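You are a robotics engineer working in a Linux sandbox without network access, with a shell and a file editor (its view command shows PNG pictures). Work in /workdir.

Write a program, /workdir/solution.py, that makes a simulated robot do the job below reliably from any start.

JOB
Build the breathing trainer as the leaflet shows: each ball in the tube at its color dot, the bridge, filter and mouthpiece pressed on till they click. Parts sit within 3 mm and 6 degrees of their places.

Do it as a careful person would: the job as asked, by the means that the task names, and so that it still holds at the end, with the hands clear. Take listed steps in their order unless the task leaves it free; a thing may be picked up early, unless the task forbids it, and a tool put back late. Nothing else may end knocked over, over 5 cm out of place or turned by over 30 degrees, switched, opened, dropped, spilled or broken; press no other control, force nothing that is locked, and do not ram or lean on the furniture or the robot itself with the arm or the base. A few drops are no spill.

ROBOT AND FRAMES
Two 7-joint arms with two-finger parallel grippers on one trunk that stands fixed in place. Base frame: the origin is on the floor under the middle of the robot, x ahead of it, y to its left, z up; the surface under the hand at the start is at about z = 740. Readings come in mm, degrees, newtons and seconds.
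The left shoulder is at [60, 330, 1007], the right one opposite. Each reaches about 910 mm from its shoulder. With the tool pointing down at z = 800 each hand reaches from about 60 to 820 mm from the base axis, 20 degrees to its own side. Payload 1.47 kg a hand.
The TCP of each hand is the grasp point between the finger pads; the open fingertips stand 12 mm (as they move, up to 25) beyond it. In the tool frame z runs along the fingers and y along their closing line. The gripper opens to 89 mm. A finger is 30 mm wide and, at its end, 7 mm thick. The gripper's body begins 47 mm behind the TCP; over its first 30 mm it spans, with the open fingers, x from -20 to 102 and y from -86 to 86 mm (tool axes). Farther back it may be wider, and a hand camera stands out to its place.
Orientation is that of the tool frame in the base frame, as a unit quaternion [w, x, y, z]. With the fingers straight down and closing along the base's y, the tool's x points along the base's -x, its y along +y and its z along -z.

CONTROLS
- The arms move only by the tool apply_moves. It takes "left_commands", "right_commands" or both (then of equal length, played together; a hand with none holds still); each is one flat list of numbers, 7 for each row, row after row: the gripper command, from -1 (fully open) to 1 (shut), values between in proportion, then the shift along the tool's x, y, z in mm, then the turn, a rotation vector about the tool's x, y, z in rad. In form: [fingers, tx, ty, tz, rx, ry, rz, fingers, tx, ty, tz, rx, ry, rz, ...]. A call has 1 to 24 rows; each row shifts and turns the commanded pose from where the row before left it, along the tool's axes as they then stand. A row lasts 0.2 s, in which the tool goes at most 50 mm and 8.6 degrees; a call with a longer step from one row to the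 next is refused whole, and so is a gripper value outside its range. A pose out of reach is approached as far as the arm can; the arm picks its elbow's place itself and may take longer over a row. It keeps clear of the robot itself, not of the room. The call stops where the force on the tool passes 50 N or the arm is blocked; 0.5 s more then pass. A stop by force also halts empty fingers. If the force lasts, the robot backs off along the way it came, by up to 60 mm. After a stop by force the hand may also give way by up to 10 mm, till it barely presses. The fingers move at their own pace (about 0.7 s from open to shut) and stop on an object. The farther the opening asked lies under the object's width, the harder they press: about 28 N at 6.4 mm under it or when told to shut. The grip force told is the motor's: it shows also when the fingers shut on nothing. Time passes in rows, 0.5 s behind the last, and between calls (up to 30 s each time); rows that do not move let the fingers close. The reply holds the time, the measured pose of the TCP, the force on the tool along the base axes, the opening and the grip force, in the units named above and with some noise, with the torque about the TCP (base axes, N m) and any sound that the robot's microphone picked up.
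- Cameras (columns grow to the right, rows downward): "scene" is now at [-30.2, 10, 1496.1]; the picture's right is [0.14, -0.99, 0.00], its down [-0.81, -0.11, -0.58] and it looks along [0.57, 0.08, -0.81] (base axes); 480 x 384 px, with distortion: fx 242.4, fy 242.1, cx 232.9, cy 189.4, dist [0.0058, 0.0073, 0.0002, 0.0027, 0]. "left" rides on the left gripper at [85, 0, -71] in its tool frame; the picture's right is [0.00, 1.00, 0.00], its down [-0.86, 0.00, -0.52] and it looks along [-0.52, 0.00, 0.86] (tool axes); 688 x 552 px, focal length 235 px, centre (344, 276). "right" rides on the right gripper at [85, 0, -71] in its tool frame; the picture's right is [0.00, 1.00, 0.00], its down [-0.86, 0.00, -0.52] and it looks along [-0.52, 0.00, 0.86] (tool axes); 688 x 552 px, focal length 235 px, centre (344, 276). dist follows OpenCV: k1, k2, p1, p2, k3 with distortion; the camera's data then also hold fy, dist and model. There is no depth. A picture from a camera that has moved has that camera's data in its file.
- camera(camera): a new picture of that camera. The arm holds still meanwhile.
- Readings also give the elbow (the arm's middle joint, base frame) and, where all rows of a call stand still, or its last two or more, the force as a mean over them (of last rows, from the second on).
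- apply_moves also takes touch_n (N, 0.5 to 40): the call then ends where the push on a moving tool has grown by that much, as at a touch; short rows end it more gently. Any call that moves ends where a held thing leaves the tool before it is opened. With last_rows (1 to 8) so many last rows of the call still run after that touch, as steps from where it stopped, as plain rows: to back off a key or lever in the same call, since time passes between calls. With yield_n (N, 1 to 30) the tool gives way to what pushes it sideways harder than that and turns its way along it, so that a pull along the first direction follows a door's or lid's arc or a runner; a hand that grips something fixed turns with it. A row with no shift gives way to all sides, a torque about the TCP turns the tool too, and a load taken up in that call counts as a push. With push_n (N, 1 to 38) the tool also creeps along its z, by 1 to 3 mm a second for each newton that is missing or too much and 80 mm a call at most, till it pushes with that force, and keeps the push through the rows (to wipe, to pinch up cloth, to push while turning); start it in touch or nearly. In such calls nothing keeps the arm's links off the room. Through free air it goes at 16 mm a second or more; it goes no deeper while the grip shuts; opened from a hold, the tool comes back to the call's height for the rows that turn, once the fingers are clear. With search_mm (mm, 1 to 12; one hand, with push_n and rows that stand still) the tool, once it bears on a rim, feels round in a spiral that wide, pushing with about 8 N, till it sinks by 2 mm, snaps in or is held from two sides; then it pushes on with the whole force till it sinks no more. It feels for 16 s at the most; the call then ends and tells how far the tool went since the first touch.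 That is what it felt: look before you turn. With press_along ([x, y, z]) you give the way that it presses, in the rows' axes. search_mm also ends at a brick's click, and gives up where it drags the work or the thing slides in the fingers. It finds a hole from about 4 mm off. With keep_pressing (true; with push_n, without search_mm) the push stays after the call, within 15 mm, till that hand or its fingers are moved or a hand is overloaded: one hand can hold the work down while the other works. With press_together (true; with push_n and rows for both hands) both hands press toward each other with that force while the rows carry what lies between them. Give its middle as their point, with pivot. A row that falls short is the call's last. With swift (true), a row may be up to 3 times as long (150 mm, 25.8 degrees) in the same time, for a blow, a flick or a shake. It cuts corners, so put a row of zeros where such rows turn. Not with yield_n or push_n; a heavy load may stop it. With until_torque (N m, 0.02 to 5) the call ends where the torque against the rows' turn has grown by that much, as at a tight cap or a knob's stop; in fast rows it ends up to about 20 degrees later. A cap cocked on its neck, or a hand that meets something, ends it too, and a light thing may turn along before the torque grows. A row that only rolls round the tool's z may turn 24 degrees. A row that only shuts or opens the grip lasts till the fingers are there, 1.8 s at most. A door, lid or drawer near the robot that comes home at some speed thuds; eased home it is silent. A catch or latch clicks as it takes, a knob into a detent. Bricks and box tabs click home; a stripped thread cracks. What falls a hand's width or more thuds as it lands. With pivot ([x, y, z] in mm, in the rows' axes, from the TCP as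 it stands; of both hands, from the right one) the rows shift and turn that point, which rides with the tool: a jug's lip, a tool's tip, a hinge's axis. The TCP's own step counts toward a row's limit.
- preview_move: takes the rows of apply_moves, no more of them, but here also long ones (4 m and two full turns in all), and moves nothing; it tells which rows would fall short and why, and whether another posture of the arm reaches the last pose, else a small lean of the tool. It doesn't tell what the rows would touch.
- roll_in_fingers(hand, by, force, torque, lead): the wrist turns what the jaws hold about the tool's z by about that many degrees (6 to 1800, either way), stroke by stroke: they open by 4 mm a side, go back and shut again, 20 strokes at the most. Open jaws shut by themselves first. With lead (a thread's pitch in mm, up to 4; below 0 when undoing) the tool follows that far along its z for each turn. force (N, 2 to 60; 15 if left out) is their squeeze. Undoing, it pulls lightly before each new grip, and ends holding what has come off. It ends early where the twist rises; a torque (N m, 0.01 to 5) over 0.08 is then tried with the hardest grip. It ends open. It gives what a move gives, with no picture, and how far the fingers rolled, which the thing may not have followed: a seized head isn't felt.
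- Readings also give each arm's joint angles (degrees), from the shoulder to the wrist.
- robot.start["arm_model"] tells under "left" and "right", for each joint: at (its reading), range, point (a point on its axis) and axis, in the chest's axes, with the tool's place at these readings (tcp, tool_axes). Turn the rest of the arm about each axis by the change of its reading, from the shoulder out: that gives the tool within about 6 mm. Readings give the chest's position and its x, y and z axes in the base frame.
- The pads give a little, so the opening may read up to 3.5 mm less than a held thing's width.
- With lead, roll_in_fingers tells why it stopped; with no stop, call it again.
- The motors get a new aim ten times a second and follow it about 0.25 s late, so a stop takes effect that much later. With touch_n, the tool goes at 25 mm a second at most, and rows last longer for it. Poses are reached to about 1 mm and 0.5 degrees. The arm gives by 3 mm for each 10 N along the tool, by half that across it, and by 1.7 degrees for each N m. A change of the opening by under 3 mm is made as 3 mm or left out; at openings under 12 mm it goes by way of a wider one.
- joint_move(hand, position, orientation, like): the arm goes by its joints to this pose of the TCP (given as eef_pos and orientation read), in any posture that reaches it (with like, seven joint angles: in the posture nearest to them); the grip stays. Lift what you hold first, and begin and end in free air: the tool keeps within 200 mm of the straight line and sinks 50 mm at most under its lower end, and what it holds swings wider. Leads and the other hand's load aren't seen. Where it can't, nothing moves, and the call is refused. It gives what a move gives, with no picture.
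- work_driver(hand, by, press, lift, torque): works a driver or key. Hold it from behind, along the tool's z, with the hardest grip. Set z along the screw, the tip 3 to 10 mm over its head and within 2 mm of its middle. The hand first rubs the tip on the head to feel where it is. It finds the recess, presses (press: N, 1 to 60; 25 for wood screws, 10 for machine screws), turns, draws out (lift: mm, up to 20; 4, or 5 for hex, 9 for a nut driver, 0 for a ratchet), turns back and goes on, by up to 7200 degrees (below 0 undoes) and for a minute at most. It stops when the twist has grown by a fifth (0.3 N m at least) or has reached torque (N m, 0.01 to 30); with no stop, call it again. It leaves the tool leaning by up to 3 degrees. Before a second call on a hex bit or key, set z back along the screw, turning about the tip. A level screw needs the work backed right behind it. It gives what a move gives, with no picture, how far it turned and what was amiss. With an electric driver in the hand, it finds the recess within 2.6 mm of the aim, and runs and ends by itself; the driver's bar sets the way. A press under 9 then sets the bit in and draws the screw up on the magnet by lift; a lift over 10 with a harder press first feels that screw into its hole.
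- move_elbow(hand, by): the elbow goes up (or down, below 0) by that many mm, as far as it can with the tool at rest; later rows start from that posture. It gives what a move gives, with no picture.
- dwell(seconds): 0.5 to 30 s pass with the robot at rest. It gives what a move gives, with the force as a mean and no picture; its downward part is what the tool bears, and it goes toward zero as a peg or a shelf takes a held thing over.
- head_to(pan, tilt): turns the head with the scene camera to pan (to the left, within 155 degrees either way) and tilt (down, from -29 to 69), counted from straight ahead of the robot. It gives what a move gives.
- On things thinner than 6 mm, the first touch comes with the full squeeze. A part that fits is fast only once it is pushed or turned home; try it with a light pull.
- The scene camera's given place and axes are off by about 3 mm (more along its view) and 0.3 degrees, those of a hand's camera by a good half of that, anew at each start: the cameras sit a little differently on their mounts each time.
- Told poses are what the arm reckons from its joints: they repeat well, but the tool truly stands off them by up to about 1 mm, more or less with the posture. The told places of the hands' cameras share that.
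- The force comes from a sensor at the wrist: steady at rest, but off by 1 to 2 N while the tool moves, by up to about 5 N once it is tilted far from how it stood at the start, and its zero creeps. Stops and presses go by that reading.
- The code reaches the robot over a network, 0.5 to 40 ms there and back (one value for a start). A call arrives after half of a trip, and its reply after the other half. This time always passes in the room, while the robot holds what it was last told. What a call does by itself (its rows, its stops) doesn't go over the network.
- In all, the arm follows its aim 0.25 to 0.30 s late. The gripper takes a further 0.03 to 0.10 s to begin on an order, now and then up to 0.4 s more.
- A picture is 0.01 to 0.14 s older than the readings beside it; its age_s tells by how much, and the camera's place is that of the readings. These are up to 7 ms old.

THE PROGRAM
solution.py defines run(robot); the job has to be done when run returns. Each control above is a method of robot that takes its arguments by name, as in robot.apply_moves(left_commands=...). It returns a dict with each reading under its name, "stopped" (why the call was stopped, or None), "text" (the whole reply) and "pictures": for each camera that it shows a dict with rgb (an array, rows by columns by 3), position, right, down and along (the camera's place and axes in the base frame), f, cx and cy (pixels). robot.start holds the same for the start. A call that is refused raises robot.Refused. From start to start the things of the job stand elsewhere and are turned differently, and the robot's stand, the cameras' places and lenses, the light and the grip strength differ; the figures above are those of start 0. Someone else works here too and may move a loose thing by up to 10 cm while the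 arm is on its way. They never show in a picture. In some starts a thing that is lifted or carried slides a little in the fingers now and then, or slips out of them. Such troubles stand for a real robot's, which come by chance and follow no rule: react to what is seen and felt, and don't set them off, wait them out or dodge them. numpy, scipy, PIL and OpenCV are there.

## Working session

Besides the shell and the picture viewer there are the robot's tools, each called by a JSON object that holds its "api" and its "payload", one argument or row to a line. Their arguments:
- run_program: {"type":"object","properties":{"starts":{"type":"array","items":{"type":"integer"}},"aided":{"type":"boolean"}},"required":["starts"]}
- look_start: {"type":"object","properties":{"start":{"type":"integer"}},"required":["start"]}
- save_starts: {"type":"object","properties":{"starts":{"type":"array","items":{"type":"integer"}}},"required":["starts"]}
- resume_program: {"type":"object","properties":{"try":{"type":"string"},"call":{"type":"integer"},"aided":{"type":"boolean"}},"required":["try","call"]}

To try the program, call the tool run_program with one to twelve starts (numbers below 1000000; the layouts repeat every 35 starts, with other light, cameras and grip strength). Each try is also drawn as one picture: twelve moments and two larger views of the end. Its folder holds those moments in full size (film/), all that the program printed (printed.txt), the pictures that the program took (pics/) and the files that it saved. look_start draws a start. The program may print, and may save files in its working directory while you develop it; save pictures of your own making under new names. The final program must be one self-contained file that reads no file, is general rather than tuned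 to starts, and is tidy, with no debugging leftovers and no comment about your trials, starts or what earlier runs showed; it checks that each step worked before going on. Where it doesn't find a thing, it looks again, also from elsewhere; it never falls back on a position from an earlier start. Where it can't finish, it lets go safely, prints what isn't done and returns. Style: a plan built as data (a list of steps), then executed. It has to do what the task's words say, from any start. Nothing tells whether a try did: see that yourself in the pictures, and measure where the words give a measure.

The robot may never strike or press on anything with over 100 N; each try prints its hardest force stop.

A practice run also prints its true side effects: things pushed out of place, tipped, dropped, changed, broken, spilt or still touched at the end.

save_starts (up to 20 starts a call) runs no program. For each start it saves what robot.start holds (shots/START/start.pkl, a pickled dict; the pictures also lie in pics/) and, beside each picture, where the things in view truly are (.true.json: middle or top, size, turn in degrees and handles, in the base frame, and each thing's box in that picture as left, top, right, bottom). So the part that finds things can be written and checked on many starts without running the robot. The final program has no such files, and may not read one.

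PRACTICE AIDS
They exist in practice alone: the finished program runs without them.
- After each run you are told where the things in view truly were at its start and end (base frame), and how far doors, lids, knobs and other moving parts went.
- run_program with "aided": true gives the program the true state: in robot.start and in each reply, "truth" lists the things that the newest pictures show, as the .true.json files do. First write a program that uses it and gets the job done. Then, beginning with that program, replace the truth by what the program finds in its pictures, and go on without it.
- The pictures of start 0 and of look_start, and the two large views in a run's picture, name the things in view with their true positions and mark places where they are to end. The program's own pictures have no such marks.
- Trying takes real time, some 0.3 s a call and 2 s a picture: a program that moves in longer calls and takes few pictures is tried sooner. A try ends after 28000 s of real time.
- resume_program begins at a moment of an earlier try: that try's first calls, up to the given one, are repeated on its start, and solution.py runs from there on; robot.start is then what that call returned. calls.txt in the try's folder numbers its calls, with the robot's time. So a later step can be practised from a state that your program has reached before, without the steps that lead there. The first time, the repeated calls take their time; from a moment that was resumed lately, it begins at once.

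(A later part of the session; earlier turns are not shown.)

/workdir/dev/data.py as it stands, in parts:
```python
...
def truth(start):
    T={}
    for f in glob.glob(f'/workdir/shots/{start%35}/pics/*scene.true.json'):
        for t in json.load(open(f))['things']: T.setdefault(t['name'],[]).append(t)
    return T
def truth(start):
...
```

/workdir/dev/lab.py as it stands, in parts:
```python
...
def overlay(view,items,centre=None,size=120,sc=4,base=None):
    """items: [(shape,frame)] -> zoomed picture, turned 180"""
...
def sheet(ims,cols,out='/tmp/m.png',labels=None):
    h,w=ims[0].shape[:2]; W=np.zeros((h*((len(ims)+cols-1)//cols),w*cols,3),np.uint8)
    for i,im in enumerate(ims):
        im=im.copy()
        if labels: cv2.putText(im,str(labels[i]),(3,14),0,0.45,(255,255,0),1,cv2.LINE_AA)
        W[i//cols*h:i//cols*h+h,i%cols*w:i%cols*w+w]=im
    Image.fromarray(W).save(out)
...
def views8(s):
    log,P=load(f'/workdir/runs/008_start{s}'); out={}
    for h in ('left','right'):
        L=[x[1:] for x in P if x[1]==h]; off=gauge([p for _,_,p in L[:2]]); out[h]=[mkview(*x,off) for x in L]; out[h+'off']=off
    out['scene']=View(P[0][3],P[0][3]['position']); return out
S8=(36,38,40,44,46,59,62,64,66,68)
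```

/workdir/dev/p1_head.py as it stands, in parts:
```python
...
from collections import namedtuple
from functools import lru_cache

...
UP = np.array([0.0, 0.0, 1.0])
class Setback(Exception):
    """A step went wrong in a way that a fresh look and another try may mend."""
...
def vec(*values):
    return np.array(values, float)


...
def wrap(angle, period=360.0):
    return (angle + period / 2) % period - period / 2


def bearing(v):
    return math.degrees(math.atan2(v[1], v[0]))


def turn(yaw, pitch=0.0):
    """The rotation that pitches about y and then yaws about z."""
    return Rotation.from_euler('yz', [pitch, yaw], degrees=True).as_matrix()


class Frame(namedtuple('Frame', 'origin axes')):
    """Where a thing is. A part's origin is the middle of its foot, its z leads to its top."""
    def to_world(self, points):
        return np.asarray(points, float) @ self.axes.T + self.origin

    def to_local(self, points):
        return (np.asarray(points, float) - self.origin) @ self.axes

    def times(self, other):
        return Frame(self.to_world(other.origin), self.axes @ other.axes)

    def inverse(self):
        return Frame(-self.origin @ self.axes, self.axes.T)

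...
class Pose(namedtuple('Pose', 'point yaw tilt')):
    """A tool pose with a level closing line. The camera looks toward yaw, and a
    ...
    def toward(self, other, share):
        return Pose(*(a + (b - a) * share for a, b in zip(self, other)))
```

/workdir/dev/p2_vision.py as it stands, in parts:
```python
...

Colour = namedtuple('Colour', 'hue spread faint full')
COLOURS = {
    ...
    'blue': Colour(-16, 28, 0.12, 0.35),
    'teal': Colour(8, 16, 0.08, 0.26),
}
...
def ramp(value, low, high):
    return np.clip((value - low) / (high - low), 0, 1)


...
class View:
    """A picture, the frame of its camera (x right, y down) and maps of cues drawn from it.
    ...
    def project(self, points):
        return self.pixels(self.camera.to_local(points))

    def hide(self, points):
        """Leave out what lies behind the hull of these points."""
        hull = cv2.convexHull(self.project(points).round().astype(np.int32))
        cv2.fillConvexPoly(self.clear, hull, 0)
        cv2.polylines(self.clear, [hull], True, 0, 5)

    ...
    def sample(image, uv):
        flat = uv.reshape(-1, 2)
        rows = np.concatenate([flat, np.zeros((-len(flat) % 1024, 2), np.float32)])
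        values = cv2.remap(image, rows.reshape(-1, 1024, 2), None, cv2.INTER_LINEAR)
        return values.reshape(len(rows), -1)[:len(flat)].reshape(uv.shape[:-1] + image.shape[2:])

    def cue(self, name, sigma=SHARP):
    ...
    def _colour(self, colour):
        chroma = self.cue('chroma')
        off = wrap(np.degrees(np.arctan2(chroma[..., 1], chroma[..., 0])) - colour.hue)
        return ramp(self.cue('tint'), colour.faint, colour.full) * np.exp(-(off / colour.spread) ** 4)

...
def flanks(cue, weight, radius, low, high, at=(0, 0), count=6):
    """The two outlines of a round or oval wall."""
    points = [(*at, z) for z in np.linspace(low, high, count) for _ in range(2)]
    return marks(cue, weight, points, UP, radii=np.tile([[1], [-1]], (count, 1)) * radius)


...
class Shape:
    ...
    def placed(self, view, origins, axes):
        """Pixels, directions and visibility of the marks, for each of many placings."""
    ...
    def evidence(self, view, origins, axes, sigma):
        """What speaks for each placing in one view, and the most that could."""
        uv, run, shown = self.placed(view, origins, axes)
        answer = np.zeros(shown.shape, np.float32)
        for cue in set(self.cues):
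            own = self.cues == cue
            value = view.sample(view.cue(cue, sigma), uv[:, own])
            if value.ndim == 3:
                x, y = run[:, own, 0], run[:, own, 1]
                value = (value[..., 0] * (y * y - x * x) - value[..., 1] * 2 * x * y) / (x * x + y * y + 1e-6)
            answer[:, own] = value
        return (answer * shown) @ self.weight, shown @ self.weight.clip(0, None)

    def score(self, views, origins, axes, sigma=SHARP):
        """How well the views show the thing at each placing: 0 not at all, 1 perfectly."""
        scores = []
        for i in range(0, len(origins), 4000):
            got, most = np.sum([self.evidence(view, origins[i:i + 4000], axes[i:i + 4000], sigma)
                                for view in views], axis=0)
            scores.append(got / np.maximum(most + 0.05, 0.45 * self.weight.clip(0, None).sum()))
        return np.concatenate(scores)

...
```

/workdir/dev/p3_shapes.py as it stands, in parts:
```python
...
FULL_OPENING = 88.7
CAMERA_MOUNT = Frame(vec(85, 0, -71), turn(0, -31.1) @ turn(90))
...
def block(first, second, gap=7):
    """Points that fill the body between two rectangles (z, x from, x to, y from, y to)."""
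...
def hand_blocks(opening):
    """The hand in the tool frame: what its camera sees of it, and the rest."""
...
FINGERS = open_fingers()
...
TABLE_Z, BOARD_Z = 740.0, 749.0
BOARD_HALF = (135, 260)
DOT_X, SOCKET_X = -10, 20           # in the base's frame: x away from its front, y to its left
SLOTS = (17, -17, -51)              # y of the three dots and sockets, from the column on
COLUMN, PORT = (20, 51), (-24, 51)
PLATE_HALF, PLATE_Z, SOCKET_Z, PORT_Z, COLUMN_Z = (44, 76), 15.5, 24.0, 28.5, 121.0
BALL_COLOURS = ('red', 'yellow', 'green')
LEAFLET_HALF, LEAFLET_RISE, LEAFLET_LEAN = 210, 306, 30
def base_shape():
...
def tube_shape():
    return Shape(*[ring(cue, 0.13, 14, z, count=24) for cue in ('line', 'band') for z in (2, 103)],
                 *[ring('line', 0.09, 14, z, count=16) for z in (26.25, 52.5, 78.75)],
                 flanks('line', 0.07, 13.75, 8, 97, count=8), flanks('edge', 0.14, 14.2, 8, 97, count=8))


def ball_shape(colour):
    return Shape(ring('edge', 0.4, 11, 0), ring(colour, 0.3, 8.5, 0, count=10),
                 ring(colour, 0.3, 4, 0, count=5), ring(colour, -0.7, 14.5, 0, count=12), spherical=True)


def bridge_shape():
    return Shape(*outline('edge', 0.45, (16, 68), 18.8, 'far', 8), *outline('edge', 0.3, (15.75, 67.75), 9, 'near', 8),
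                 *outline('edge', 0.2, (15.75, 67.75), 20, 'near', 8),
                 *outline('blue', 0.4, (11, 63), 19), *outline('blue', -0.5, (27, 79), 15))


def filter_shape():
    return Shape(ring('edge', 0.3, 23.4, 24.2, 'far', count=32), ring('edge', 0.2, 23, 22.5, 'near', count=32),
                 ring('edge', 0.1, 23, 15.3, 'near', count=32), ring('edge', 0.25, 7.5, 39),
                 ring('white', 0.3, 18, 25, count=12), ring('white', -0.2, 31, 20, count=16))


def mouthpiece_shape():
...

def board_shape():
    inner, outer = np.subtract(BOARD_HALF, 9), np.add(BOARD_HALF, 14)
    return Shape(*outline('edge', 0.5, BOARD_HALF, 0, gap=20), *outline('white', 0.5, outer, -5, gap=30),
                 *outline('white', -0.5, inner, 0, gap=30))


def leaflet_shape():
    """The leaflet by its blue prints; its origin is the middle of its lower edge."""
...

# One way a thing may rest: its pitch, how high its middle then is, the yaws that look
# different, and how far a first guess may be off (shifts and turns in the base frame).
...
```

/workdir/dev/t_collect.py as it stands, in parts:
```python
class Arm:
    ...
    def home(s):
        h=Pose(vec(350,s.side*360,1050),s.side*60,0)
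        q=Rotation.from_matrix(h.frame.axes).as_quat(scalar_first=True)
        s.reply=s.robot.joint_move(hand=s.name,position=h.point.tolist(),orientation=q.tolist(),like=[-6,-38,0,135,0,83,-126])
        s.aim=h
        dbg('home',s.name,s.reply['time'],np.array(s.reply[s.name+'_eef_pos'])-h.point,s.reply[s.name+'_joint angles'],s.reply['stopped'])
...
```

View /tmp/m.png

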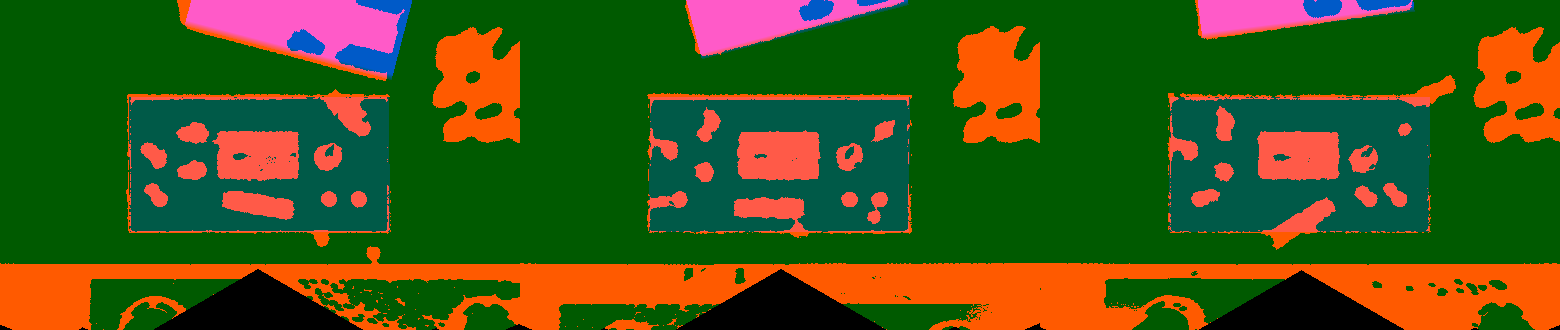

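```bash
cd /workdir
python - <<'E'
p='/workdir/dev/p3_shapes.py'; s=open(p).read()
s=s[:s.index("def board_shape")]+s[s.index("def board_shape"):s.index("# One way a thing may rest")]
s=s.replace("""flanks('line', 0.07, 13.75, 8, 97, count=8), flanks('edge', 0.14, 14.2, 8, 97, count=8))""","""flanks('line', 0.07, 13.75, 8, 97, count=8), flanks('edge', 0.14, 14.2, 8, 97, count=8),
                 flanks('edge', -0.07, 14.2, -34, -16, count=3), flanks('edge', -0.07, 14.2, 121, 139, count=3))""")
s+='''def rod(radius, low, high, at=(0, 0)):
    points = block((low, -radius, radius, -radius, radius), (high, -radius, radius, -radius, radius), 1.9)
    return points[np.hypot(*points[:, :2].T) <= radius + 0.3] + (*at, 0)


def slab(half, low, high):
    sides = (-half[0], half[0], -half[1], half[1])
    return block((low, *sides), (high, *sides), 1.9)


def sphere(radius):
    points = rod(radius, -radius, radius)
    return points[np.linalg.norm(points, axis=1) <= radius + 0.3]


def yaws(period, step):
    return tuple(range(-period // 2, period // 2, step))


# One way to rest: the pitch, how high the thing's middle then is, the yaws that look
# different, and the leeway of a fit (along, across, up; roll, pitch, yaw).
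Rest = namedtuple('Rest', 'pitch height yaws leeway')
ROUND = (0,)

# How the fingers take an upright thing: its width there, the height of that place on it,
# how far from the fingertips it lies, the tool's tilt, whether the fingers must close along
# the thing's x, and the places along a lying one that they may take.
Grip = namedtuple('Grip', 'width height bite tilt square lying', defaults=(0, False, ()))


@dataclass(frozen=True, eq=False)
class Thing:
    name: str
    shape: Shape
    sure: float             # the least score of a true match
    rests: tuple
    colour: str = None      # what its middle looks like
    length: float = 0
    body: np.ndarray = None
    grip: Grip = None

    @property
    def middle(self):
        return vec(0, 0, self.length / 2)


BOARD = Thing('board', board_shape(), 0.3, (Rest(0, 9, yaws(40, 4), (8, 8, 0, 0, 0, 2)),))
LEAFLET = Thing('leaflet', leaflet_shape(), 0.45, (Rest(0, 0, yaws(90, 6), (8, 8, 0, 0, 0, 3)),))
BASE = Thing('base', base_shape(), 0.45, (Rest(0, 0, yaws(360, 12), (4, 4, 1, 0, 0, 3)),), 'blue',
             body=np.vstack([slab(PLATE_HALF, 0, PLATE_Z), rod(14, 0, COLUMN_Z, COLUMN), rod(11, 0, PORT_Z, PORT),
                             *[rod(17, 0, SOCKET_Z, (SOCKET_X, y)) for y in SLOTS]]))
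TUBE = Thing('tube', tube_shape(), 0.16,
             (Rest(0, 52.5, ROUND, (2, 2, 1, 0, 0, 0)), Rest(90, 14, yaws(180, 12), (2, 2, 2, 0, 2, 3))),
             None, 105, rod(14, 0, 105), Grip(28, 92, 13, lying=((28, 55), (28, 72), (28, 88))))
BRIDGE = Thing('bridge', bridge_shape(), 0.5, (Rest(0, 10.5, yaws(180, 12), (3, 3, 1, 0, 0, 3)),),
               'blue', 21, slab((16, 68), 0, 21), Grip(32, 15, 10, square=True))
FILTER = Thing('filter', filter_shape(), 0.48, (Rest(0, 19.5, ROUND, (3, 3, 1, 0, 0, 0)),),
               None, 39, np.vstack([rod(13.5, 0, 15), rod(23, 15, 25), rod(11, 25, 39)]), Grip(22, 33.5, 4.5, 10))
MOUTHPIECE = Thing('mouthpiece', mouthpiece_shape(), 0.33,
                   (Rest(0, 42.5, yaws(180, 45), (2, 2, 1, 0, 0, 25)), Rest(90, 14, yaws(360, 15), (3, 3, 3, 45, 5, 5))),
                   'teal', 85, np.vstack([rod(13.5, 0, 17), rod(12, 17, 85)]),
                   Grip(16, 72, 12, square=True, lying=((24, 37),)))
BALLS = {colour: Thing(f'{colour} ball', ball_shape(colour), 0.55, (Rest(0, 11, ROUND, (3, 3, 2, 0, 0, 0)),),
                       colour, 0, sphere(11), Grip(22, 0, 5.5))
         for colour in BALL_COLOURS}


def refit(thing, views, frame, scale=1.0):
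    """Fit a resting thing anew, near where it was."""
    rest = min(thing.rests, key=lambda rest: abs(rest.pitch - frame.lean))
    heading = bearing(frame.axes[:, 2]) if rest.pitch else frame.yaw
    return fit(thing.shape, views, frame, vec(*rest.leeway) * scale, turn(heading), thing.middle)


def search(thing, rest, views, spots, most=2):
    """The best separate matches of a thing that rests on one of these spots, best first."""
    hubs = spots.reshape(-1, 3) + rest.height * UP
    if thing.colour:
        shown = [(view.sample(view.cue(thing.colour, SOFT), uv), view.sample(view.clear, uv))
                 for view in views for uv in [view.project(hubs)]]
        hubs = hubs[sum(fits * clear for fits, clear in shown) > 0.25 * sum(clear for _, clear in shown)]
    if not len(hubs):
        return []
    hubs, headings = np.repeat(hubs, len(rest.yaws), axis=0), np.tile(vec(*rest.yaws), len(hubs))
    chance = np.random.default_rng(0)
    for keep, jitter in ((60, 1.0), (30, 0.5), (most, 0.0)):
        angles = np.stack([np.full_like(headings, rest.pitch), headings], 1)
        axes = Rotation.from_euler('yz', angles, degrees=True).as_matrix()
        origins = hubs - axes @ thing.middle
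        order, best = np.argsort(-thing.shape.score(views, origins, axes, SOFT)), []
        while len(order) and len(best) < keep:
            best.append(order[0])
            order = order[np.linalg.norm(hubs[order] - hubs[order[0]], axis=1) > (6 if jitter else 20)]
        steps = chance.normal(size=(len(best) * 60, 4)) * jitter * (*rest.leeway[:2], 0, rest.leeway[5])
        hubs, headings = np.repeat(hubs[best], 60, 0) + steps[:, :3], np.repeat(headings[best], 60) + steps[:, 3]
    return sorted((refit(thing, views, Frame(origins[i], axes[i])) for i in best), key=lambda match: -match.score)
'''
open(p,'w').write(s)
p='/workdir/dev/p1_head.py'; s=open(p).read()
s=s.replace("from functools import lru_cache","from dataclasses import dataclass\nfrom functools import lru_cache\nfrom itertools import product"); open(p,'w').write(s)
E
cat > dev/p4_ground.py <<'E'


# ------------------------------------------------------------------ the table

def lattice(centre, half, step, z):
    xs, ys = (np.arange(c - h, c + h, step) for c, h in zip(centre, half))
    return np.stack(np.meshgrid(xs, ys, [z], indexing='ij'), -1)[:, :, 0].astype(float)


class Ground:
    """The table round the board as a grid of cells: its height, and where it was seen bare."""

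    CELL, HALF, AHEAD = 2.0, (290, 520), 80

    def __init__(self, board, leaflet):
        self.floor = lattice(board.origin + (self.AHEAD, 0, 0), self.HALF, self.CELL, TABLE_Z)
        self.on_board = (abs(board.to_local(self.floor)[..., :2]) <= BOARD_HALF).all(-1)
        self.floor[self.on_board, 2] = BOARD_Z
        self.fixed = self.floor[..., 2].astype(np.float32)
        if leaflet:
            depth, across = np.moveaxis(leaflet.to_local(self.floor)[..., :2], -1, 0)
            under = (depth > -2) & (depth < 200) & (abs(across) < LEAFLET_HALF + 4)
            rise = (depth + 5) / math.tan(math.radians(LEAFLET_LEAN))
            self.fixed[under] = TABLE_Z + rise[under].clip(0, 270)
        self.bare = np.zeros(self.fixed.shape, bool)

    def cells(self, points):
        index = np.rint((points[..., :2] - self.floor[0, 0, :2]) / self.CELL).astype(int)
        return tuple(np.moveaxis(index.clip(0, np.subtract(self.fixed.shape, 1)), -1, 0))

    def disc(self, radius):
        size = 2 * round(radius / self.CELL) + 1
        return cv2.getStructuringElement(cv2.MORPH_ELLIPSE, (size, size))

    def grown(self, cells, radius):
        return cv2.dilate(cells.astype(np.uint8), self.disc(radius)) > 0

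    def learn(self, view):
        uv = view.project(self.floor + 5 * UP)
        self.bare |= (view.sample(view.clear, uv) > 0.9) & (view.sample(view.cue('busy'), uv) < 0.3)

    def spots(self, step):
        """The places on the floor where something may be."""
        taken = self.grown(~self.bare, 4) & (self.fixed <= BOARD_Z)
        return self.floor[::step, ::step][taken[::step, ::step]]


class Terrain:
    """How high the known things stand on the ground, and how high unknown ones may."""

    PEG_HEIGHT, CUP_HEIGHT = 13, 36

    def __init__(self, ground, bodies, spared=None):
        self.ground, self.spreads = ground, {}
        known = ground.fixed.copy()
        for body in bodies:
            np.maximum.at(known, ground.cells(body), body[:, 2])
        unknown = ~ground.bare
        if spared is not None:
            own = np.zeros_like(unknown)
            own[ground.cells(spared)] = True
            unknown &= ~ground.grown(own, 5)
        unknown = cv2.morphologyEx(unknown.astype(np.uint8), cv2.MORPH_OPEN, ground.disc(4))
        guess = ground.floor[..., 2] + unknown * np.where(ground.on_board, self.PEG_HEIGHT, self.CUP_HEIGHT)
        self.heights = {True: known, False: np.maximum(known, guess).astype(np.float32)}

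    def depths(self, points, margin, known=False):
        """How deep each point is under the top of whatever stands within the margin of it."""
        if (margin, known) not in self.spreads:
            self.spreads[margin, known] = cv2.dilate(self.heights[known], self.ground.disc(margin))
        return self.spreads[margin, known][self.ground.cells(points)] - points[..., 2]

    def risk(self, points):
        """0 for points well clear of everything, over 100 for points in a known thing."""
        near = sum(weight * (self.depths(points, margin, True).max() > -1)
                   for margin, weight in ((0, 100), (2, 12), (4, 6), (8, 3), (14, 1)))
        return near + sum(weight * math.sqrt((self.depths(points, margin) > -1).sum())
                          for margin, weight in ((0, 1.5), (4, 0.5)))
E
cat > dev/p5_arm.py <<'E'


# ------------------------------------------------------------------ an arm

@lru_cache
def hand_points(opening):
    in_sight, rest = hand_blocks(round(opening))
    return np.vstack(in_sight + rest)


class Arm:
    """Moves one hand through poses, and keeps track of the pose last asked of it."""

    HOME_JOINTS = [-6, -38, 0, 135, 0, 83, -126]
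    ROW_SHIFT, ROW_TURN, ROWS = 40, 8, 24

    def __init__(self, robot, name):
        self.robot, self.name, self.reply = robot, name, robot.start
        self.side = 1 if name == 'left' else -1
        self.shoulder = vec(60, 330 * self.side, 1007)
        self.home = Pose(vec(350, 360 * self.side, 1050), 60 * self.side, 0)
        self.aim, self.asked = self.home, self.home.frame
        self.opening = FULL_OPENING
        self.lens = None        # where the camera truly sits on the tool

    def reading(self, name):
        return np.array(self.reply[f'{self.name}_{name}'])

    @property
    def width(self):
        return float(self.reading('width'))

    @property
    def tool(self):
        axes = Rotation.from_quat(self.reading('orientation'), scalar_first=True).as_matrix()
        return Frame(self.reading('eef_pos'), axes)

    def posed(self, point, yaw, tilt=0):
        """A pose with its yaw counted so that the wrist needn't turn through its stop."""
        outward = bearing(point - self.shoulder)
        return Pose(point, outward + self.side * (self.side * (yaw - outward) % 360), tilt)

    def strain(self, pose):
        """A cost for poses near the wrist's stop or far round from the usual yaw."""
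        turned = self.side * (pose.yaw - bearing(pose.point - self.shoulder))
        return abs(turned - 90) / 90 + 100 * (not 22 < turned < 335)

    def rows(self, path, shift, swing):
        rows, pose, frame = [], self.aim, self.asked
        for goal in path:
            count = max(1, math.ceil(np.linalg.norm(goal.point - pose.point) / shift),
                        math.ceil(math.hypot(goal.yaw - pose.yaw, goal.tilt - pose.tilt) / swing))
            for i in range(1, count + 1):
                waypoint = pose.toward(goal, i / count)
                step, frame = frame.inverse().times(waypoint.frame), waypoint.frame
                rows.append((waypoint, [1 - 2 * self.opening / FULL_OPENING, *step.origin,
                                        *Rotation.from_matrix(step.axes).as_rotvec()]))
            pose = goal
        return rows

    def commands(self, rows):
        return {self.name + '_commands': [float(value) for _, row in rows for value in row]}

    def reaches(self, *path):
        rows = self.rows(path, 1000, 50)
        if len(rows) > self.ROWS:
            return False
        try:
            return 'every row is in reach' in self.robot.preview_move(**self.commands(rows))['text']
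        except self.robot.Refused:
            return False

    def take_as_asked(self, tool):
        """Count the moves to come from where the tool truly is."""
        yaw = self.aim.yaw + wrap(tool.yaw - self.aim.yaw)
        self.aim, self.asked = Pose(tool.origin, yaw, tilt_for(tool.axes[2])), tool

    def play(self, path, shift, **options):
        """Go through the poses; tell why the arm stopped, if it did."""
        rows = self.rows(path, shift, self.ROW_TURN)
        for i in range(0, len(rows), self.ROWS):
            part = rows[i:i + self.ROWS]
            self.reply = self.robot.apply_moves(**self.commands(part), **options)
            self.aim, self.asked = part[-1][0], part[-1][0].frame
            if self.reply['stopped']:
                self.aim = min((pose for pose, _ in part), key=lambda pose: (
                    np.linalg.norm(pose.point - self.tool.origin) + abs(wrap(pose.yaw - self.tool.yaw))))
                self.take_as_asked(self.tool)
                return self.reply['stopped']
        return None

    def move(self, *path, shift=ROW_SHIFT):
        stopped = self.play(path, shift)
        if stopped:
            raise Setback(f'the {self.name} arm stopped: {stopped}')
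        if np.linalg.norm(self.tool.origin - self.aim.point) > 6:
            self.take_as_asked(self.tool)
            raise Setback(f'the {self.name} arm fell short')

    def feel(self, goal, force, shift=5):
        """Move until the tool touches something; tell whether it did."""
        return bool(self.play([goal], shift, touch_n=force))

    def set_fingers(self, opening):
        self.opening = opening
        self.play([self.aim], self.ROW_SHIFT)

    def rest(self):
        """Stand still; give the force on the tool."""
        self.reply = self.robot.dwell(seconds=0.5)
        return self.reading('force')

    def go_home(self):
        frame = self.home.frame
        self.reply = self.robot.joint_move(
            hand=self.name, position=frame.origin.tolist(), like=self.HOME_JOINTS,
            orientation=Rotation.from_matrix(frame.axes).as_quat(scalar_first=True).tolist())
        self.aim, self.asked = self.home, frame

    def snapshot(self):
        """A picture taken at rest, and the tool's frame in it."""
        self.rest()
        picture = self.robot.camera(camera=self.name)['pictures'][self.name]
        axes = np.array([picture['right'], picture['down'], picture['along']]).T @ CAMERA_MOUNT.axes.T
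        self.take_as_asked(Frame(self.reading('eef_pos'), Rotation.from_matrix(axes).as_matrix()))
        return picture, self.asked

    def gauge_camera(self, snapshots):
        """Find where the camera sits from where the open fingers show in its pictures."""
        axes = dict(zip(('right', 'down', 'along'), CAMERA_MOUNT.axes.T))
        views = [View({**picture, **axes}, CAMERA_MOUNT.origin) for picture, _ in snapshots]
        match = fit(FINGERS, views, Frame(np.zeros(3), np.eye(3)), (2, 2, 2, 0, 0, 0))
        self.lens = CAMERA_MOUNT.origin - match.frame.origin

    def view(self, snapshot):
        picture, tool = snapshot
        view = View(picture, tool.to_world(self.lens))
        for part in hand_blocks(round(self.width))[0]:
            view.hide(tool.to_world(part))
        return view

    def look(self):
        return self.view(self.snapshot())
E
python - <<'E'
p='/workdir/dev/p1_head.py'; s=open(p).read()
s+='''

def tilt_for(up):
    """The tool's tilt at which this direction of the tool frame points up."""
    return math.degrees(math.atan2(-up[0], -up[2]))
'''
open(p,'w').write(s)
E
cat > /tmp/t.py <<'E'
from lab import *
import time
for s in S8:
    V=views8(s); T=truth(s); sc=[V['scene']]
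    bc=np.array(T['trainer kit board'][0]['centre'],float)
    le=search(LEAFLET,LEAFLET.rests[0],sc,lattice(bc+(230,0,0),(150,250),12,TABLE_Z),1)
    VV=[V[h][i] for h in ('left','right') for i in eval(sys.argv[1])]
    G=Ground(Frame(bc,np.eye(3)),le[0].frame)
    for v in VV: G.learn(v)
    b=search(BASE,BASE.rests[0],VV,G.spots(3),2)
    line=f'{s} base {b[0].score:.2f} {b[1].score:.2f}'; t0=time.time()
    for th,tn in [(TUBE,'air tube'),(BRIDGE,'top bridge'),(FILTER,'air filter'),(MOUTHPIECE,'hose mouthpiece'),(BALLS['yellow'],'float ball'),(BALLS['red'],'float ball'),(BALLS['green'],'float ball')]:
        o=[]
        for rest in th.rests:
            sp=G.spots(3 if len(rest.yaws)>4 else 2); sp=sp[~(abs(b[0].frame.to_local(sp)[:,:2])<PLATE_HALF).all(1)]
            for m in search(th,rest,VV,sp,4 if th is TUBE and not rest.pitch else 2):
                c=m.frame.to_world(th.middle); e=min(np.linalg.norm(c-t['centre']) for t in T[tn])
                o.append(f"{'L' if rest.pitch else ''}{m.score*100:.0f}"+(f"({e:.0f})" if e<10 else '' if e>30 else '~'))
        line+=f' |{th.name[:2]} '+' '.join(o)
    print(line,f'{time.time()-t0:.0f}s',flush=True)
E
(dev/py /tmp/t.py "(0,2)" > /tmp/a.txt 2>&1 &  dev/py /tmp/t.py "(1,3)" >/tmp/b.txt 2>&1; wait); cat /tmp/a.txt /tmp/b.txt
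```

```text
36 base 0.76 0.46 |tu 33(1) 30(2) 29(1) 21 L25 L24 |br 68(2) 62(5) |fi 74(2) 30 |mo 22 22 L62(3) L38 |ye 84(2) 37 |re 81(2) 49 |gr 83(1) 38 12s
38 base 0.74 0.50 |tu 31(2) 27(2) 25(2) 19 L29 L28 |br 74(2) 42~ |fi 70(2) 31 |mo 48(2) 25 L30 L28 |ye 80(3) 42 |re 82(1) 45 |gr 77(1) 38 11s
40 base 0.77 0.52 |tu 25(1) 22(2) 21 21(0) L28 L25 |br 72(2) 42~ |fi 77(1) 35 |mo 36~ 33 L50(3) L40 |ye 88(1) 40 |re 83(1) 47 |gr 75(2) 38 11s
44 base 0.79 0.53 |tu 31(2) 25(1) 24(1) 19 L19 L16 |br 74(1) 39~ |fi 81(1) 32 |mo 28 23 L56(1) L40 |ye 85(1) 39 |re 80(0) 44 |gr 81(0) 39 12s
46 base 0.78 0.47 |tu 27(2) 26(2) 26(2) 21 L27 L26 |br 72(2) 44~ |fi 76(2) 32 |mo 23 20 L49(2) L32 |ye 82(3) 43 |re 80(1) 45 |gr 79(2) 35 13s
59 base 0.73 0.48 |tu 23(2) 22(2) 20 13 L28 L28 |br 73(1) 44~ |fi 68(1) 36 |mo 26 25 L50(4) L33 |ye 88(3) 38 |re 78(1) 52 |gr 80(1) 39 12s
62 base 0.75 0.51 |tu 27(2) 24(2) 21 14 L36 L34 |br 71(2) 42~ |fi 73(2) 31 |mo 26 24 L63(2) L38~ |ye 77(1) 45 |re 84(1) 48 |gr 46(1) 38 12s
64 base 0.75 0.51 |tu 27(2) 26(2) 22(1) 19 L36 L34 |br 75(1) 45~ |fi 75(1) 35 |mo 24 22 L60(2) L44~ |ye 82(2) 37 |re 83(1) 42 |gr 83(1) 38 12s
66 base 0.74 0.44 |tu 24(3) 24(3) 21 13 L34 L31 |br 70(3) 63(6) |fi 72(2) 30 |mo 24 20 L53(6) L44 |ye 86(3) 39 |re 81(1) 49 |gr 80(2) 43 12s
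68 base 0.74 0.46 |tu 30(0) 26(1) 22(0) 19 L29 L29 |br 79(0) 44~ |fi 72(0) 33 |mo 29~ 27 L56(5) L39 |ye 87(1) 42 |re 84(1) 43 |gr 80(1) 39 12s
36 base 0.77 0.55 |tu 36(2) 30(2) 27(1) 21 L23 L19 |br 71(1) 38~ |fi 76(2) 30 |mo 26 25 L61(3) L40 |ye 81(2) 35 |re 82(4) 45 |gr 82(2) 55 12s
38 base 0.75 0.54 |tu 34(2) 25(1) 24(2) 19 L21 L19 |br 78(1) 42~ |fi 68(2) 28 |mo 48(3) 26 L31 L30 |ye 77(2) 38 |re 80(1) 42 |gr 79(1) 46 11s
40 base 0.77 0.55 |tu 28(2) 22(1) 20(1) 19 L22 L18 |br 78(1) 43~ |fi 78(2) 27 |mo 28 24 L50(9) L43 |ye 82(1) 42 |re 82(1) 42 |gr 79(1) 47 11s
44 base 0.79 0.56 |tu 29(2) 27(1) 25(2) 19 L20 L19 |br 72(1) 35~ |fi 80(1) 30 |mo 29 19 L57(1) L39~ |ye 84(1) 37 |re 81(1) 45 |gr 82(1) 50 11s
46 base 0.77 0.55 |tu 26(2) 26(2) 22(3) 19 L21 L19 |br 74(2) 39~ |fi 77(1) 27 |mo 25 23 L47(2) L35 |ye 81(3) 42 |re 81(2) 40 |gr 83(1) 49 12s
59 base 0.72 0.51 |tu 23(0) 20 18(2) 14 L29(1) L23 |br 75(1) 39~ |fi 73(1) 28 |mo 29 25 L50(3) L35~ |ye 86(3) 36 |re 79(1) 57 |gr 79(2) 49 12s
62 base 0.77 0.55 |tu 24(2) 20 18 18(2) L32(3) L17 |br 76(2) 44~ |fi 77(2) 26 |mo 24 23 L62(2) L35 |ye 81(3) 43 |re 79(1) 43 |gr 80(1) 47 11s
64 base 0.76 0.55 |tu 27(1) 24(1) 22 22(1) L22 L20 |br 77(1) 40~ |fi 75(2) 28 |mo 23 22 L61(3) L44~ |ye 78(2) 32 |re 81(1) 40 |gr 83(2) 50 11s
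66 base 0.71 0.42 |tu 22 20(2) 19(2) 11 L29(4) L25 |br 71(2) 42~ |fi 69(2) 28 |mo 25 24 L56(4) L42 |ye 81(3) 39 |re 81(2) 43 |gr 75(2) 34 12s
68 base 0.74 0.53 |tu 25(1) 23(1) 21 21(1) L22 L21 |br 74(1) 43~ |fi 72(1) 31 |mo 43~ 41 L53~ L39~ |ye 81(1) 41 |re 81(1) 37 |gr 82(1) 50 12s
```

```bash
cd /workdir; cat > /tmp/t.py <<'E'
from lab import *
ims=[];lab=[]
def crop(v,sh,F,px=220):
    uv=sh.placed(v,F.origin[None],F.axes[None])[0][0]; sz=int(np.clip(np.ptp(uv,axis=0).max()*1.1,60,300))
    return cv2.resize(overlay(v,[(sh,F)],size=sz,sc=px/sz),(px,px))
for s,pair in ((38,(0,2)),(62,(0,2)),(66,(0,2)),(68,(1,3)),(59,(1,3))):
    V=views8(s); T=truth(s); sc=[V['scene']]
    bc=np.array(T['trainer kit board'][0]['centre'],float)
    le=search(LEAFLET,LEAFLET.rests[0],sc,lattice(bc+(230,0,0),(150,250),12,TABLE_Z),1)
    VV=[V[h][i] for h in ('left','right') for i in pair]
    G=Ground(Frame(bc,np.eye(3)),le[0].frame)
    for v in VV: G.learn(v)
    for th,tn in [(TUBE,'air tube'),(MOUTHPIECE,'hose mouthpiece')]:
        for rest in th.rests:
            sp=G.spots(3 if len(rest.yaws)>4 else 2); sp=sp[~(abs(sp-bc-(18,0,0))[:,:2]<PLATE_HALF).all(1)]
            for m in search(th,rest,VV,sp,4 if th is TUBE and not rest.pitch else 2):
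                c=m.frame.to_world(th.middle); e=min(np.linalg.norm(c-t['centre']) for t in T[tn])
                if e>8:
                    ev=[th.shape.evidence(v,m.frame.origin[None],m.frame.axes[None],0) for v in VV]
                    k=np.argmax([a[0] for a,b in ev]); ims.append(crop(VV[k],th.shape,m.frame)); lab.append(f'{s} {m.score:.2f} '+' '.join(f'{a[0]*100:.0f}/{b[0]*10:.0f}' for a,b in ev)); break
sheet(ims,8,labels=lab)
E
dev/py /tmp/t.py
```

```text
(no output)
```

View /tmp/m.png

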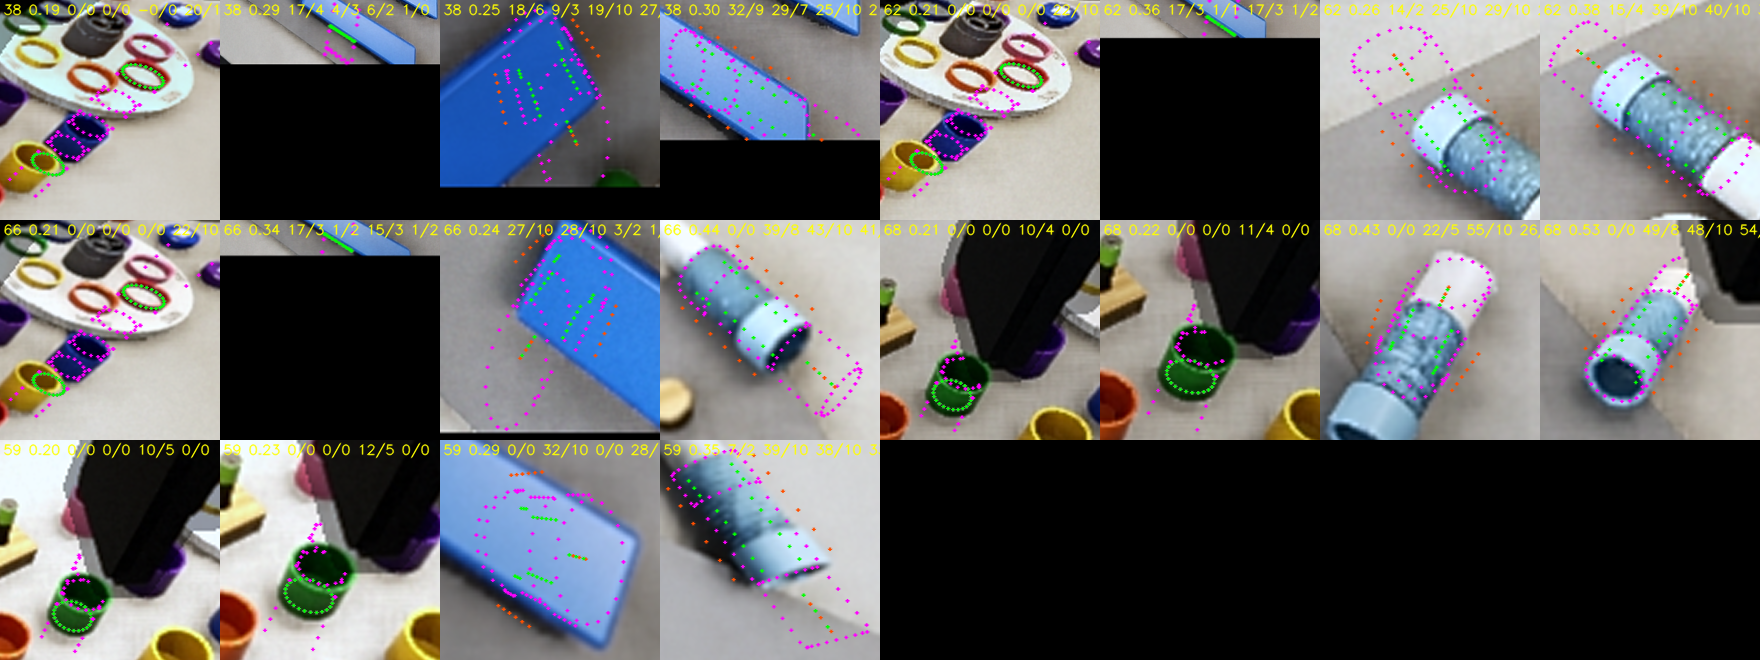

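```bash
cd /workdir; python - <<'E'
p='/workdir/dev/p2_vision.py'; s=open(p).read()
s=s.replace("Colour = namedtuple('Colour', 'hue spread faint full')","Colour = namedtuple('Colour', 'hue spread faint full strongest', defaults=(9,))")
s=s.replace("Colour(8, 16, 0.08, 0.26)","Colour(9, 15, 0.08, 0.24, 0.8)")
s=s.replace("""        return ramp(self.cue('tint'), colour.faint, colour.full) * np.exp(-(off / colour.spread) ** 4)""",
"""        tint = self.cue('tint')
        strength = ramp(tint, colour.faint, colour.full) - ramp(tint, colour.strongest, colour.strongest + 0.2)
        return strength * np.exp(-(off / colour.spread) ** 4)""")
s=s.replace("""        return (answer * shown) @ self.weight, shown @ self.weight.clip(0, None)
""","""        most = shown @ self.weight.clip(0, None)
        return np.array([(answer * shown) @ self.weight, most]) * ramp(most, 0.1, 0.6)
""")
s=s.replace('''"""What speaks for each placing in one view, and the most that could."""''','''"""What speaks for each placing in one view, and the most that could; glimpses count less."""''')
s=s.replace("scores.append(got / np.maximum(most + 0.05, 0.45 * self.weight.clip(0, None).sum()))","scores.append(got / np.maximum(most + 0.05, 0.75 * min(len(views), 2)))")
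open(p,'w').write(s)
p='/workdir/dev/p3_shapes.py'; s=open(p).read()
s=s.replace("""    return sorted((refit(thing, views, Frame(origins[i], axes[i])) for i in best), key=lambda match: -match.score)""",
"""    matches = [refit(thing, views, Frame(origins[i], axes[i])) for i in best]
    matches = [refit(thing, views, match.frame) if rest.pitch and match.score > thing.sure else match
               for match in matches]
    return sorted(matches, key=lambda match: -match.score)""")
open(p,'w').write(s)
E
cat > dev/t_search.py <<'E'
from lab import *
import time
for s in S8:
    V=views8(s); T=truth(s); sc=[V['scene']]
    bc=np.array(T['trainer kit board'][0]['centre'],float)
    le=search(LEAFLET,LEAFLET.rests[0],sc,lattice(bc+(230,0,0),(150,250),12,TABLE_Z),1)
    VV=[V[h][i] for h in ('left','right') for i in eval(sys.argv[1])]
    G=Ground(Frame(bc,np.eye(3)),le[0].frame)
    for v in VV: G.learn(v)
    b=search(BASE,BASE.rests[0],VV,G.spots(3),2)
    line=f'{s} base {b[0].score:.2f} {b[1].score:.2f}'; t0=time.time()
    for th,tn in [(TUBE,'air tube'),(BRIDGE,'top bridge'),(FILTER,'air filter'),(MOUTHPIECE,'hose mouthpiece'),(BALLS['yellow'],'float ball'),(BALLS['red'],'float ball'),(BALLS['green'],'float ball')]:
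        o=[]
        for rest in th.rests:
            sp=G.spots(3 if len(rest.yaws)>4 else 2); sp=sp[~(abs(b[0].frame.to_local(sp)[:,:2])<PLATE_HALF).all(1)]
            for m in search(th,rest,VV,sp,4 if th is TUBE and not rest.pitch else 2):
                c=m.frame.to_world(th.middle); e=min(np.linalg.norm(c-t['centre']) for t in T[tn])
                o.append(f"{'L' if rest.pitch else ''}{m.score*100:.0f}"+(f"({e:.0f})" if e<10 else '' if e>30 else '~'))
        line+=f' |{th.name[:2]} '+' '.join(o)
    print(line,flush=True)
E
(dev/py dev/t_search.py "(0,2)" > /tmp/a.txt 2>&1 &  dev/py dev/t_search.py "(1,3)" >/tmp/b.txt 2>&1; wait); cat /tmp/a.txt /tmp/b.txt
```

```text
36 base 0.76 0.46 |tu 33(1) 30(1) 29(2) 13 L14 L12 |br 68(2) 63(5) |fi 76(2) 30 |mo 23 22~ L63(3) L39 |ye 84(2) 37 |re 81(2) 34 |gr 83(1) 38
38 base 0.74 0.50 |tu 33(2) 25(2) 24(2) 14 L14 L13 |br 73(2) 42~ |fi 73(2) 30 |mo 47(2) 27~ L33 L30~ |ye 80(3) 42 |re 82(1) 33 |gr 44(3) 38
40 base 0.77 0.52 |tu 27(1) 23(0) 21(1) 14 L14 L11 |br 57(4) 32~ |fi 78(1) 31 |mo 36~ 33 L51(2) L48 |ye 88(1) 40 |re 83(1) 34 |gr 77(1) 38
44 base 0.79 0.53 |tu 31(2) 24(1) 23(1) 14 L19 L15 |br 58(1) 43 |fi 82(1) 32 |mo 27 24 L57(2) L40 |ye 85(1) 39 |re 80(0) 38 |gr 81(0) 39
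46 base 0.78 0.47 |tu 27(2) 26(2) 26(2) 13 L15 L11 |br 72(2) 44~ |fi 77(2) 27 |mo 19 12 L50(2) L41~ |ye 82(3) 43 |re 80(1) 34 |gr 81(2) 35
59 base 0.73 0.48 |tu 25(2) 22(2) 14 14 L33(3) L15 |br 73(1) 59(7) |fi 69(1) 27 |mo 21 20~ L50(4) L38~ |ye 88(3) 38 |re 78(1) 37 |gr 80(1) 39
62 base 0.75 0.51 |tu 29(2) 26(2) 15 14 L32(3) L14 |br 71(2) 42~ |fi 75(2) 31 |mo 25 20 L64(3) L39~ |ye 77(1) 45 |re 84(1) 30 |gr 38 32
64 base 0.75 0.51 |tu 30(2) 28(2) 22(1) 13 L14 L12 |br 75(1) 45~ |fi 77(1) 31 |mo 24~ 23 L60(2) L43~ |ye 82(2) 37 |re 83(1) 37 |gr 83(1) 38
66 base 0.74 0.44 |tu 26(3) 26(3) 14 8 L30(4) L11 |br 70(3) 64(6) |fi 75(2) 30 |mo 26 22~ L56(7) L43 |ye 86(3) 39 |re 81(1) 33 |gr 80(2) 43
68 base 0.74 0.46 |tu 30(0) 26(1) 21(1) 13 L15 L10 |br 78(0) 44~ |fi 73(0) 32 |mo 28~ 25 L56(2) L37~ |ye 87(1) 42 |re 84(1) 34 |gr 80(1) 39
36 base 0.77 0.55 |tu 37(2) 30(2) 27(1) 8 L17 L13 |br 72(1) 38~ |fi 76(2) 30 |mo 20 20 L62(3) L40 |ye 81(2) 24 |re 57(3) 43 |gr 57(2) 31
38 base 0.75 0.53 |tu 33(2) 25(1) 24(2) 10~ L17 L15 |br 78(1) 42~ |fi 68(2) 28 |mo 47(3) 20~ L31 L30 |ye 79(3) 26 |re 82(1) 42 |gr 79(1) 32
40 base 0.77 0.55 |tu 28(2) 22(1) 20(1) 10 L15 L12 |br 78(1) 45~ |fi 78(2) 30 |mo 28 24 L55(9) L44 |ye 82(1) 29 |re 82(1) 41 |gr 79(1) 32
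44 base 0.79 0.55 |tu 29(2) 27(1) 25(2) 7 L11 L10 |br 74(1) 44~ |fi 80(1) 30 |mo 29 24 L57(1) L39~ |ye 84(1) 26 |re 81(1) 37 |gr 82(1) 33
46 base 0.77 0.55 |tu 27(2) 26(2) 22(3) 9 L16 L13 |br 74(2) 39~ |fi 77(1) 29 |mo 20 18 L46(1) L38~ |ye 57(3) 42 |re 81(2) 34 |gr 83(1) 32
59 base 0.72 0.50 |tu 23(0) 18(2) 9 7 L29(2) L13 |br 75(1) 38~ |fi 73(1) 28 |mo 23 22 L50(3) L35~ |ye 86(3) 23 |re 80(1) 42 |gr 79(2) 33
62 base 0.77 0.55 |tu 24(2) 18(2) 11 8 L32(3) L14 |br 76(2) 44~ |fi 77(2) 26 |mo 24 19 L63(2) L40~ |ye 81(3) 30 |re 81(1) 43 |gr 80(1) 33
64 base 0.76 0.54 |tu 27(1) 24(1) 22(1) 8 L13 L11 |br 77(1) 41~ |fi 75(2) 29 |mo 26 23~ L61(3) L45~ |ye 78(2) 22 |re 82(1) 40 |gr 83(2) 32
66 base 0.71 0.42 |tu 21(2) 19(2) 10 10 L29(4) L13 |br 71(2) 42~ |fi 69(2) 28 |mo 26 20 L56(5) L42 |ye 85(3) 28 |re 81(2) 43 |gr 75(2) 24
68 base 0.74 0.53 |tu 25(1) 23(1) 21(1) 11 L13 L13 |br 75(1) 43~ |fi 72(1) 31 |mo 43~ 40 L53~ L37~ |ye 84(1) 30 |re 83(1) 37 |gr 82(1) 33
```

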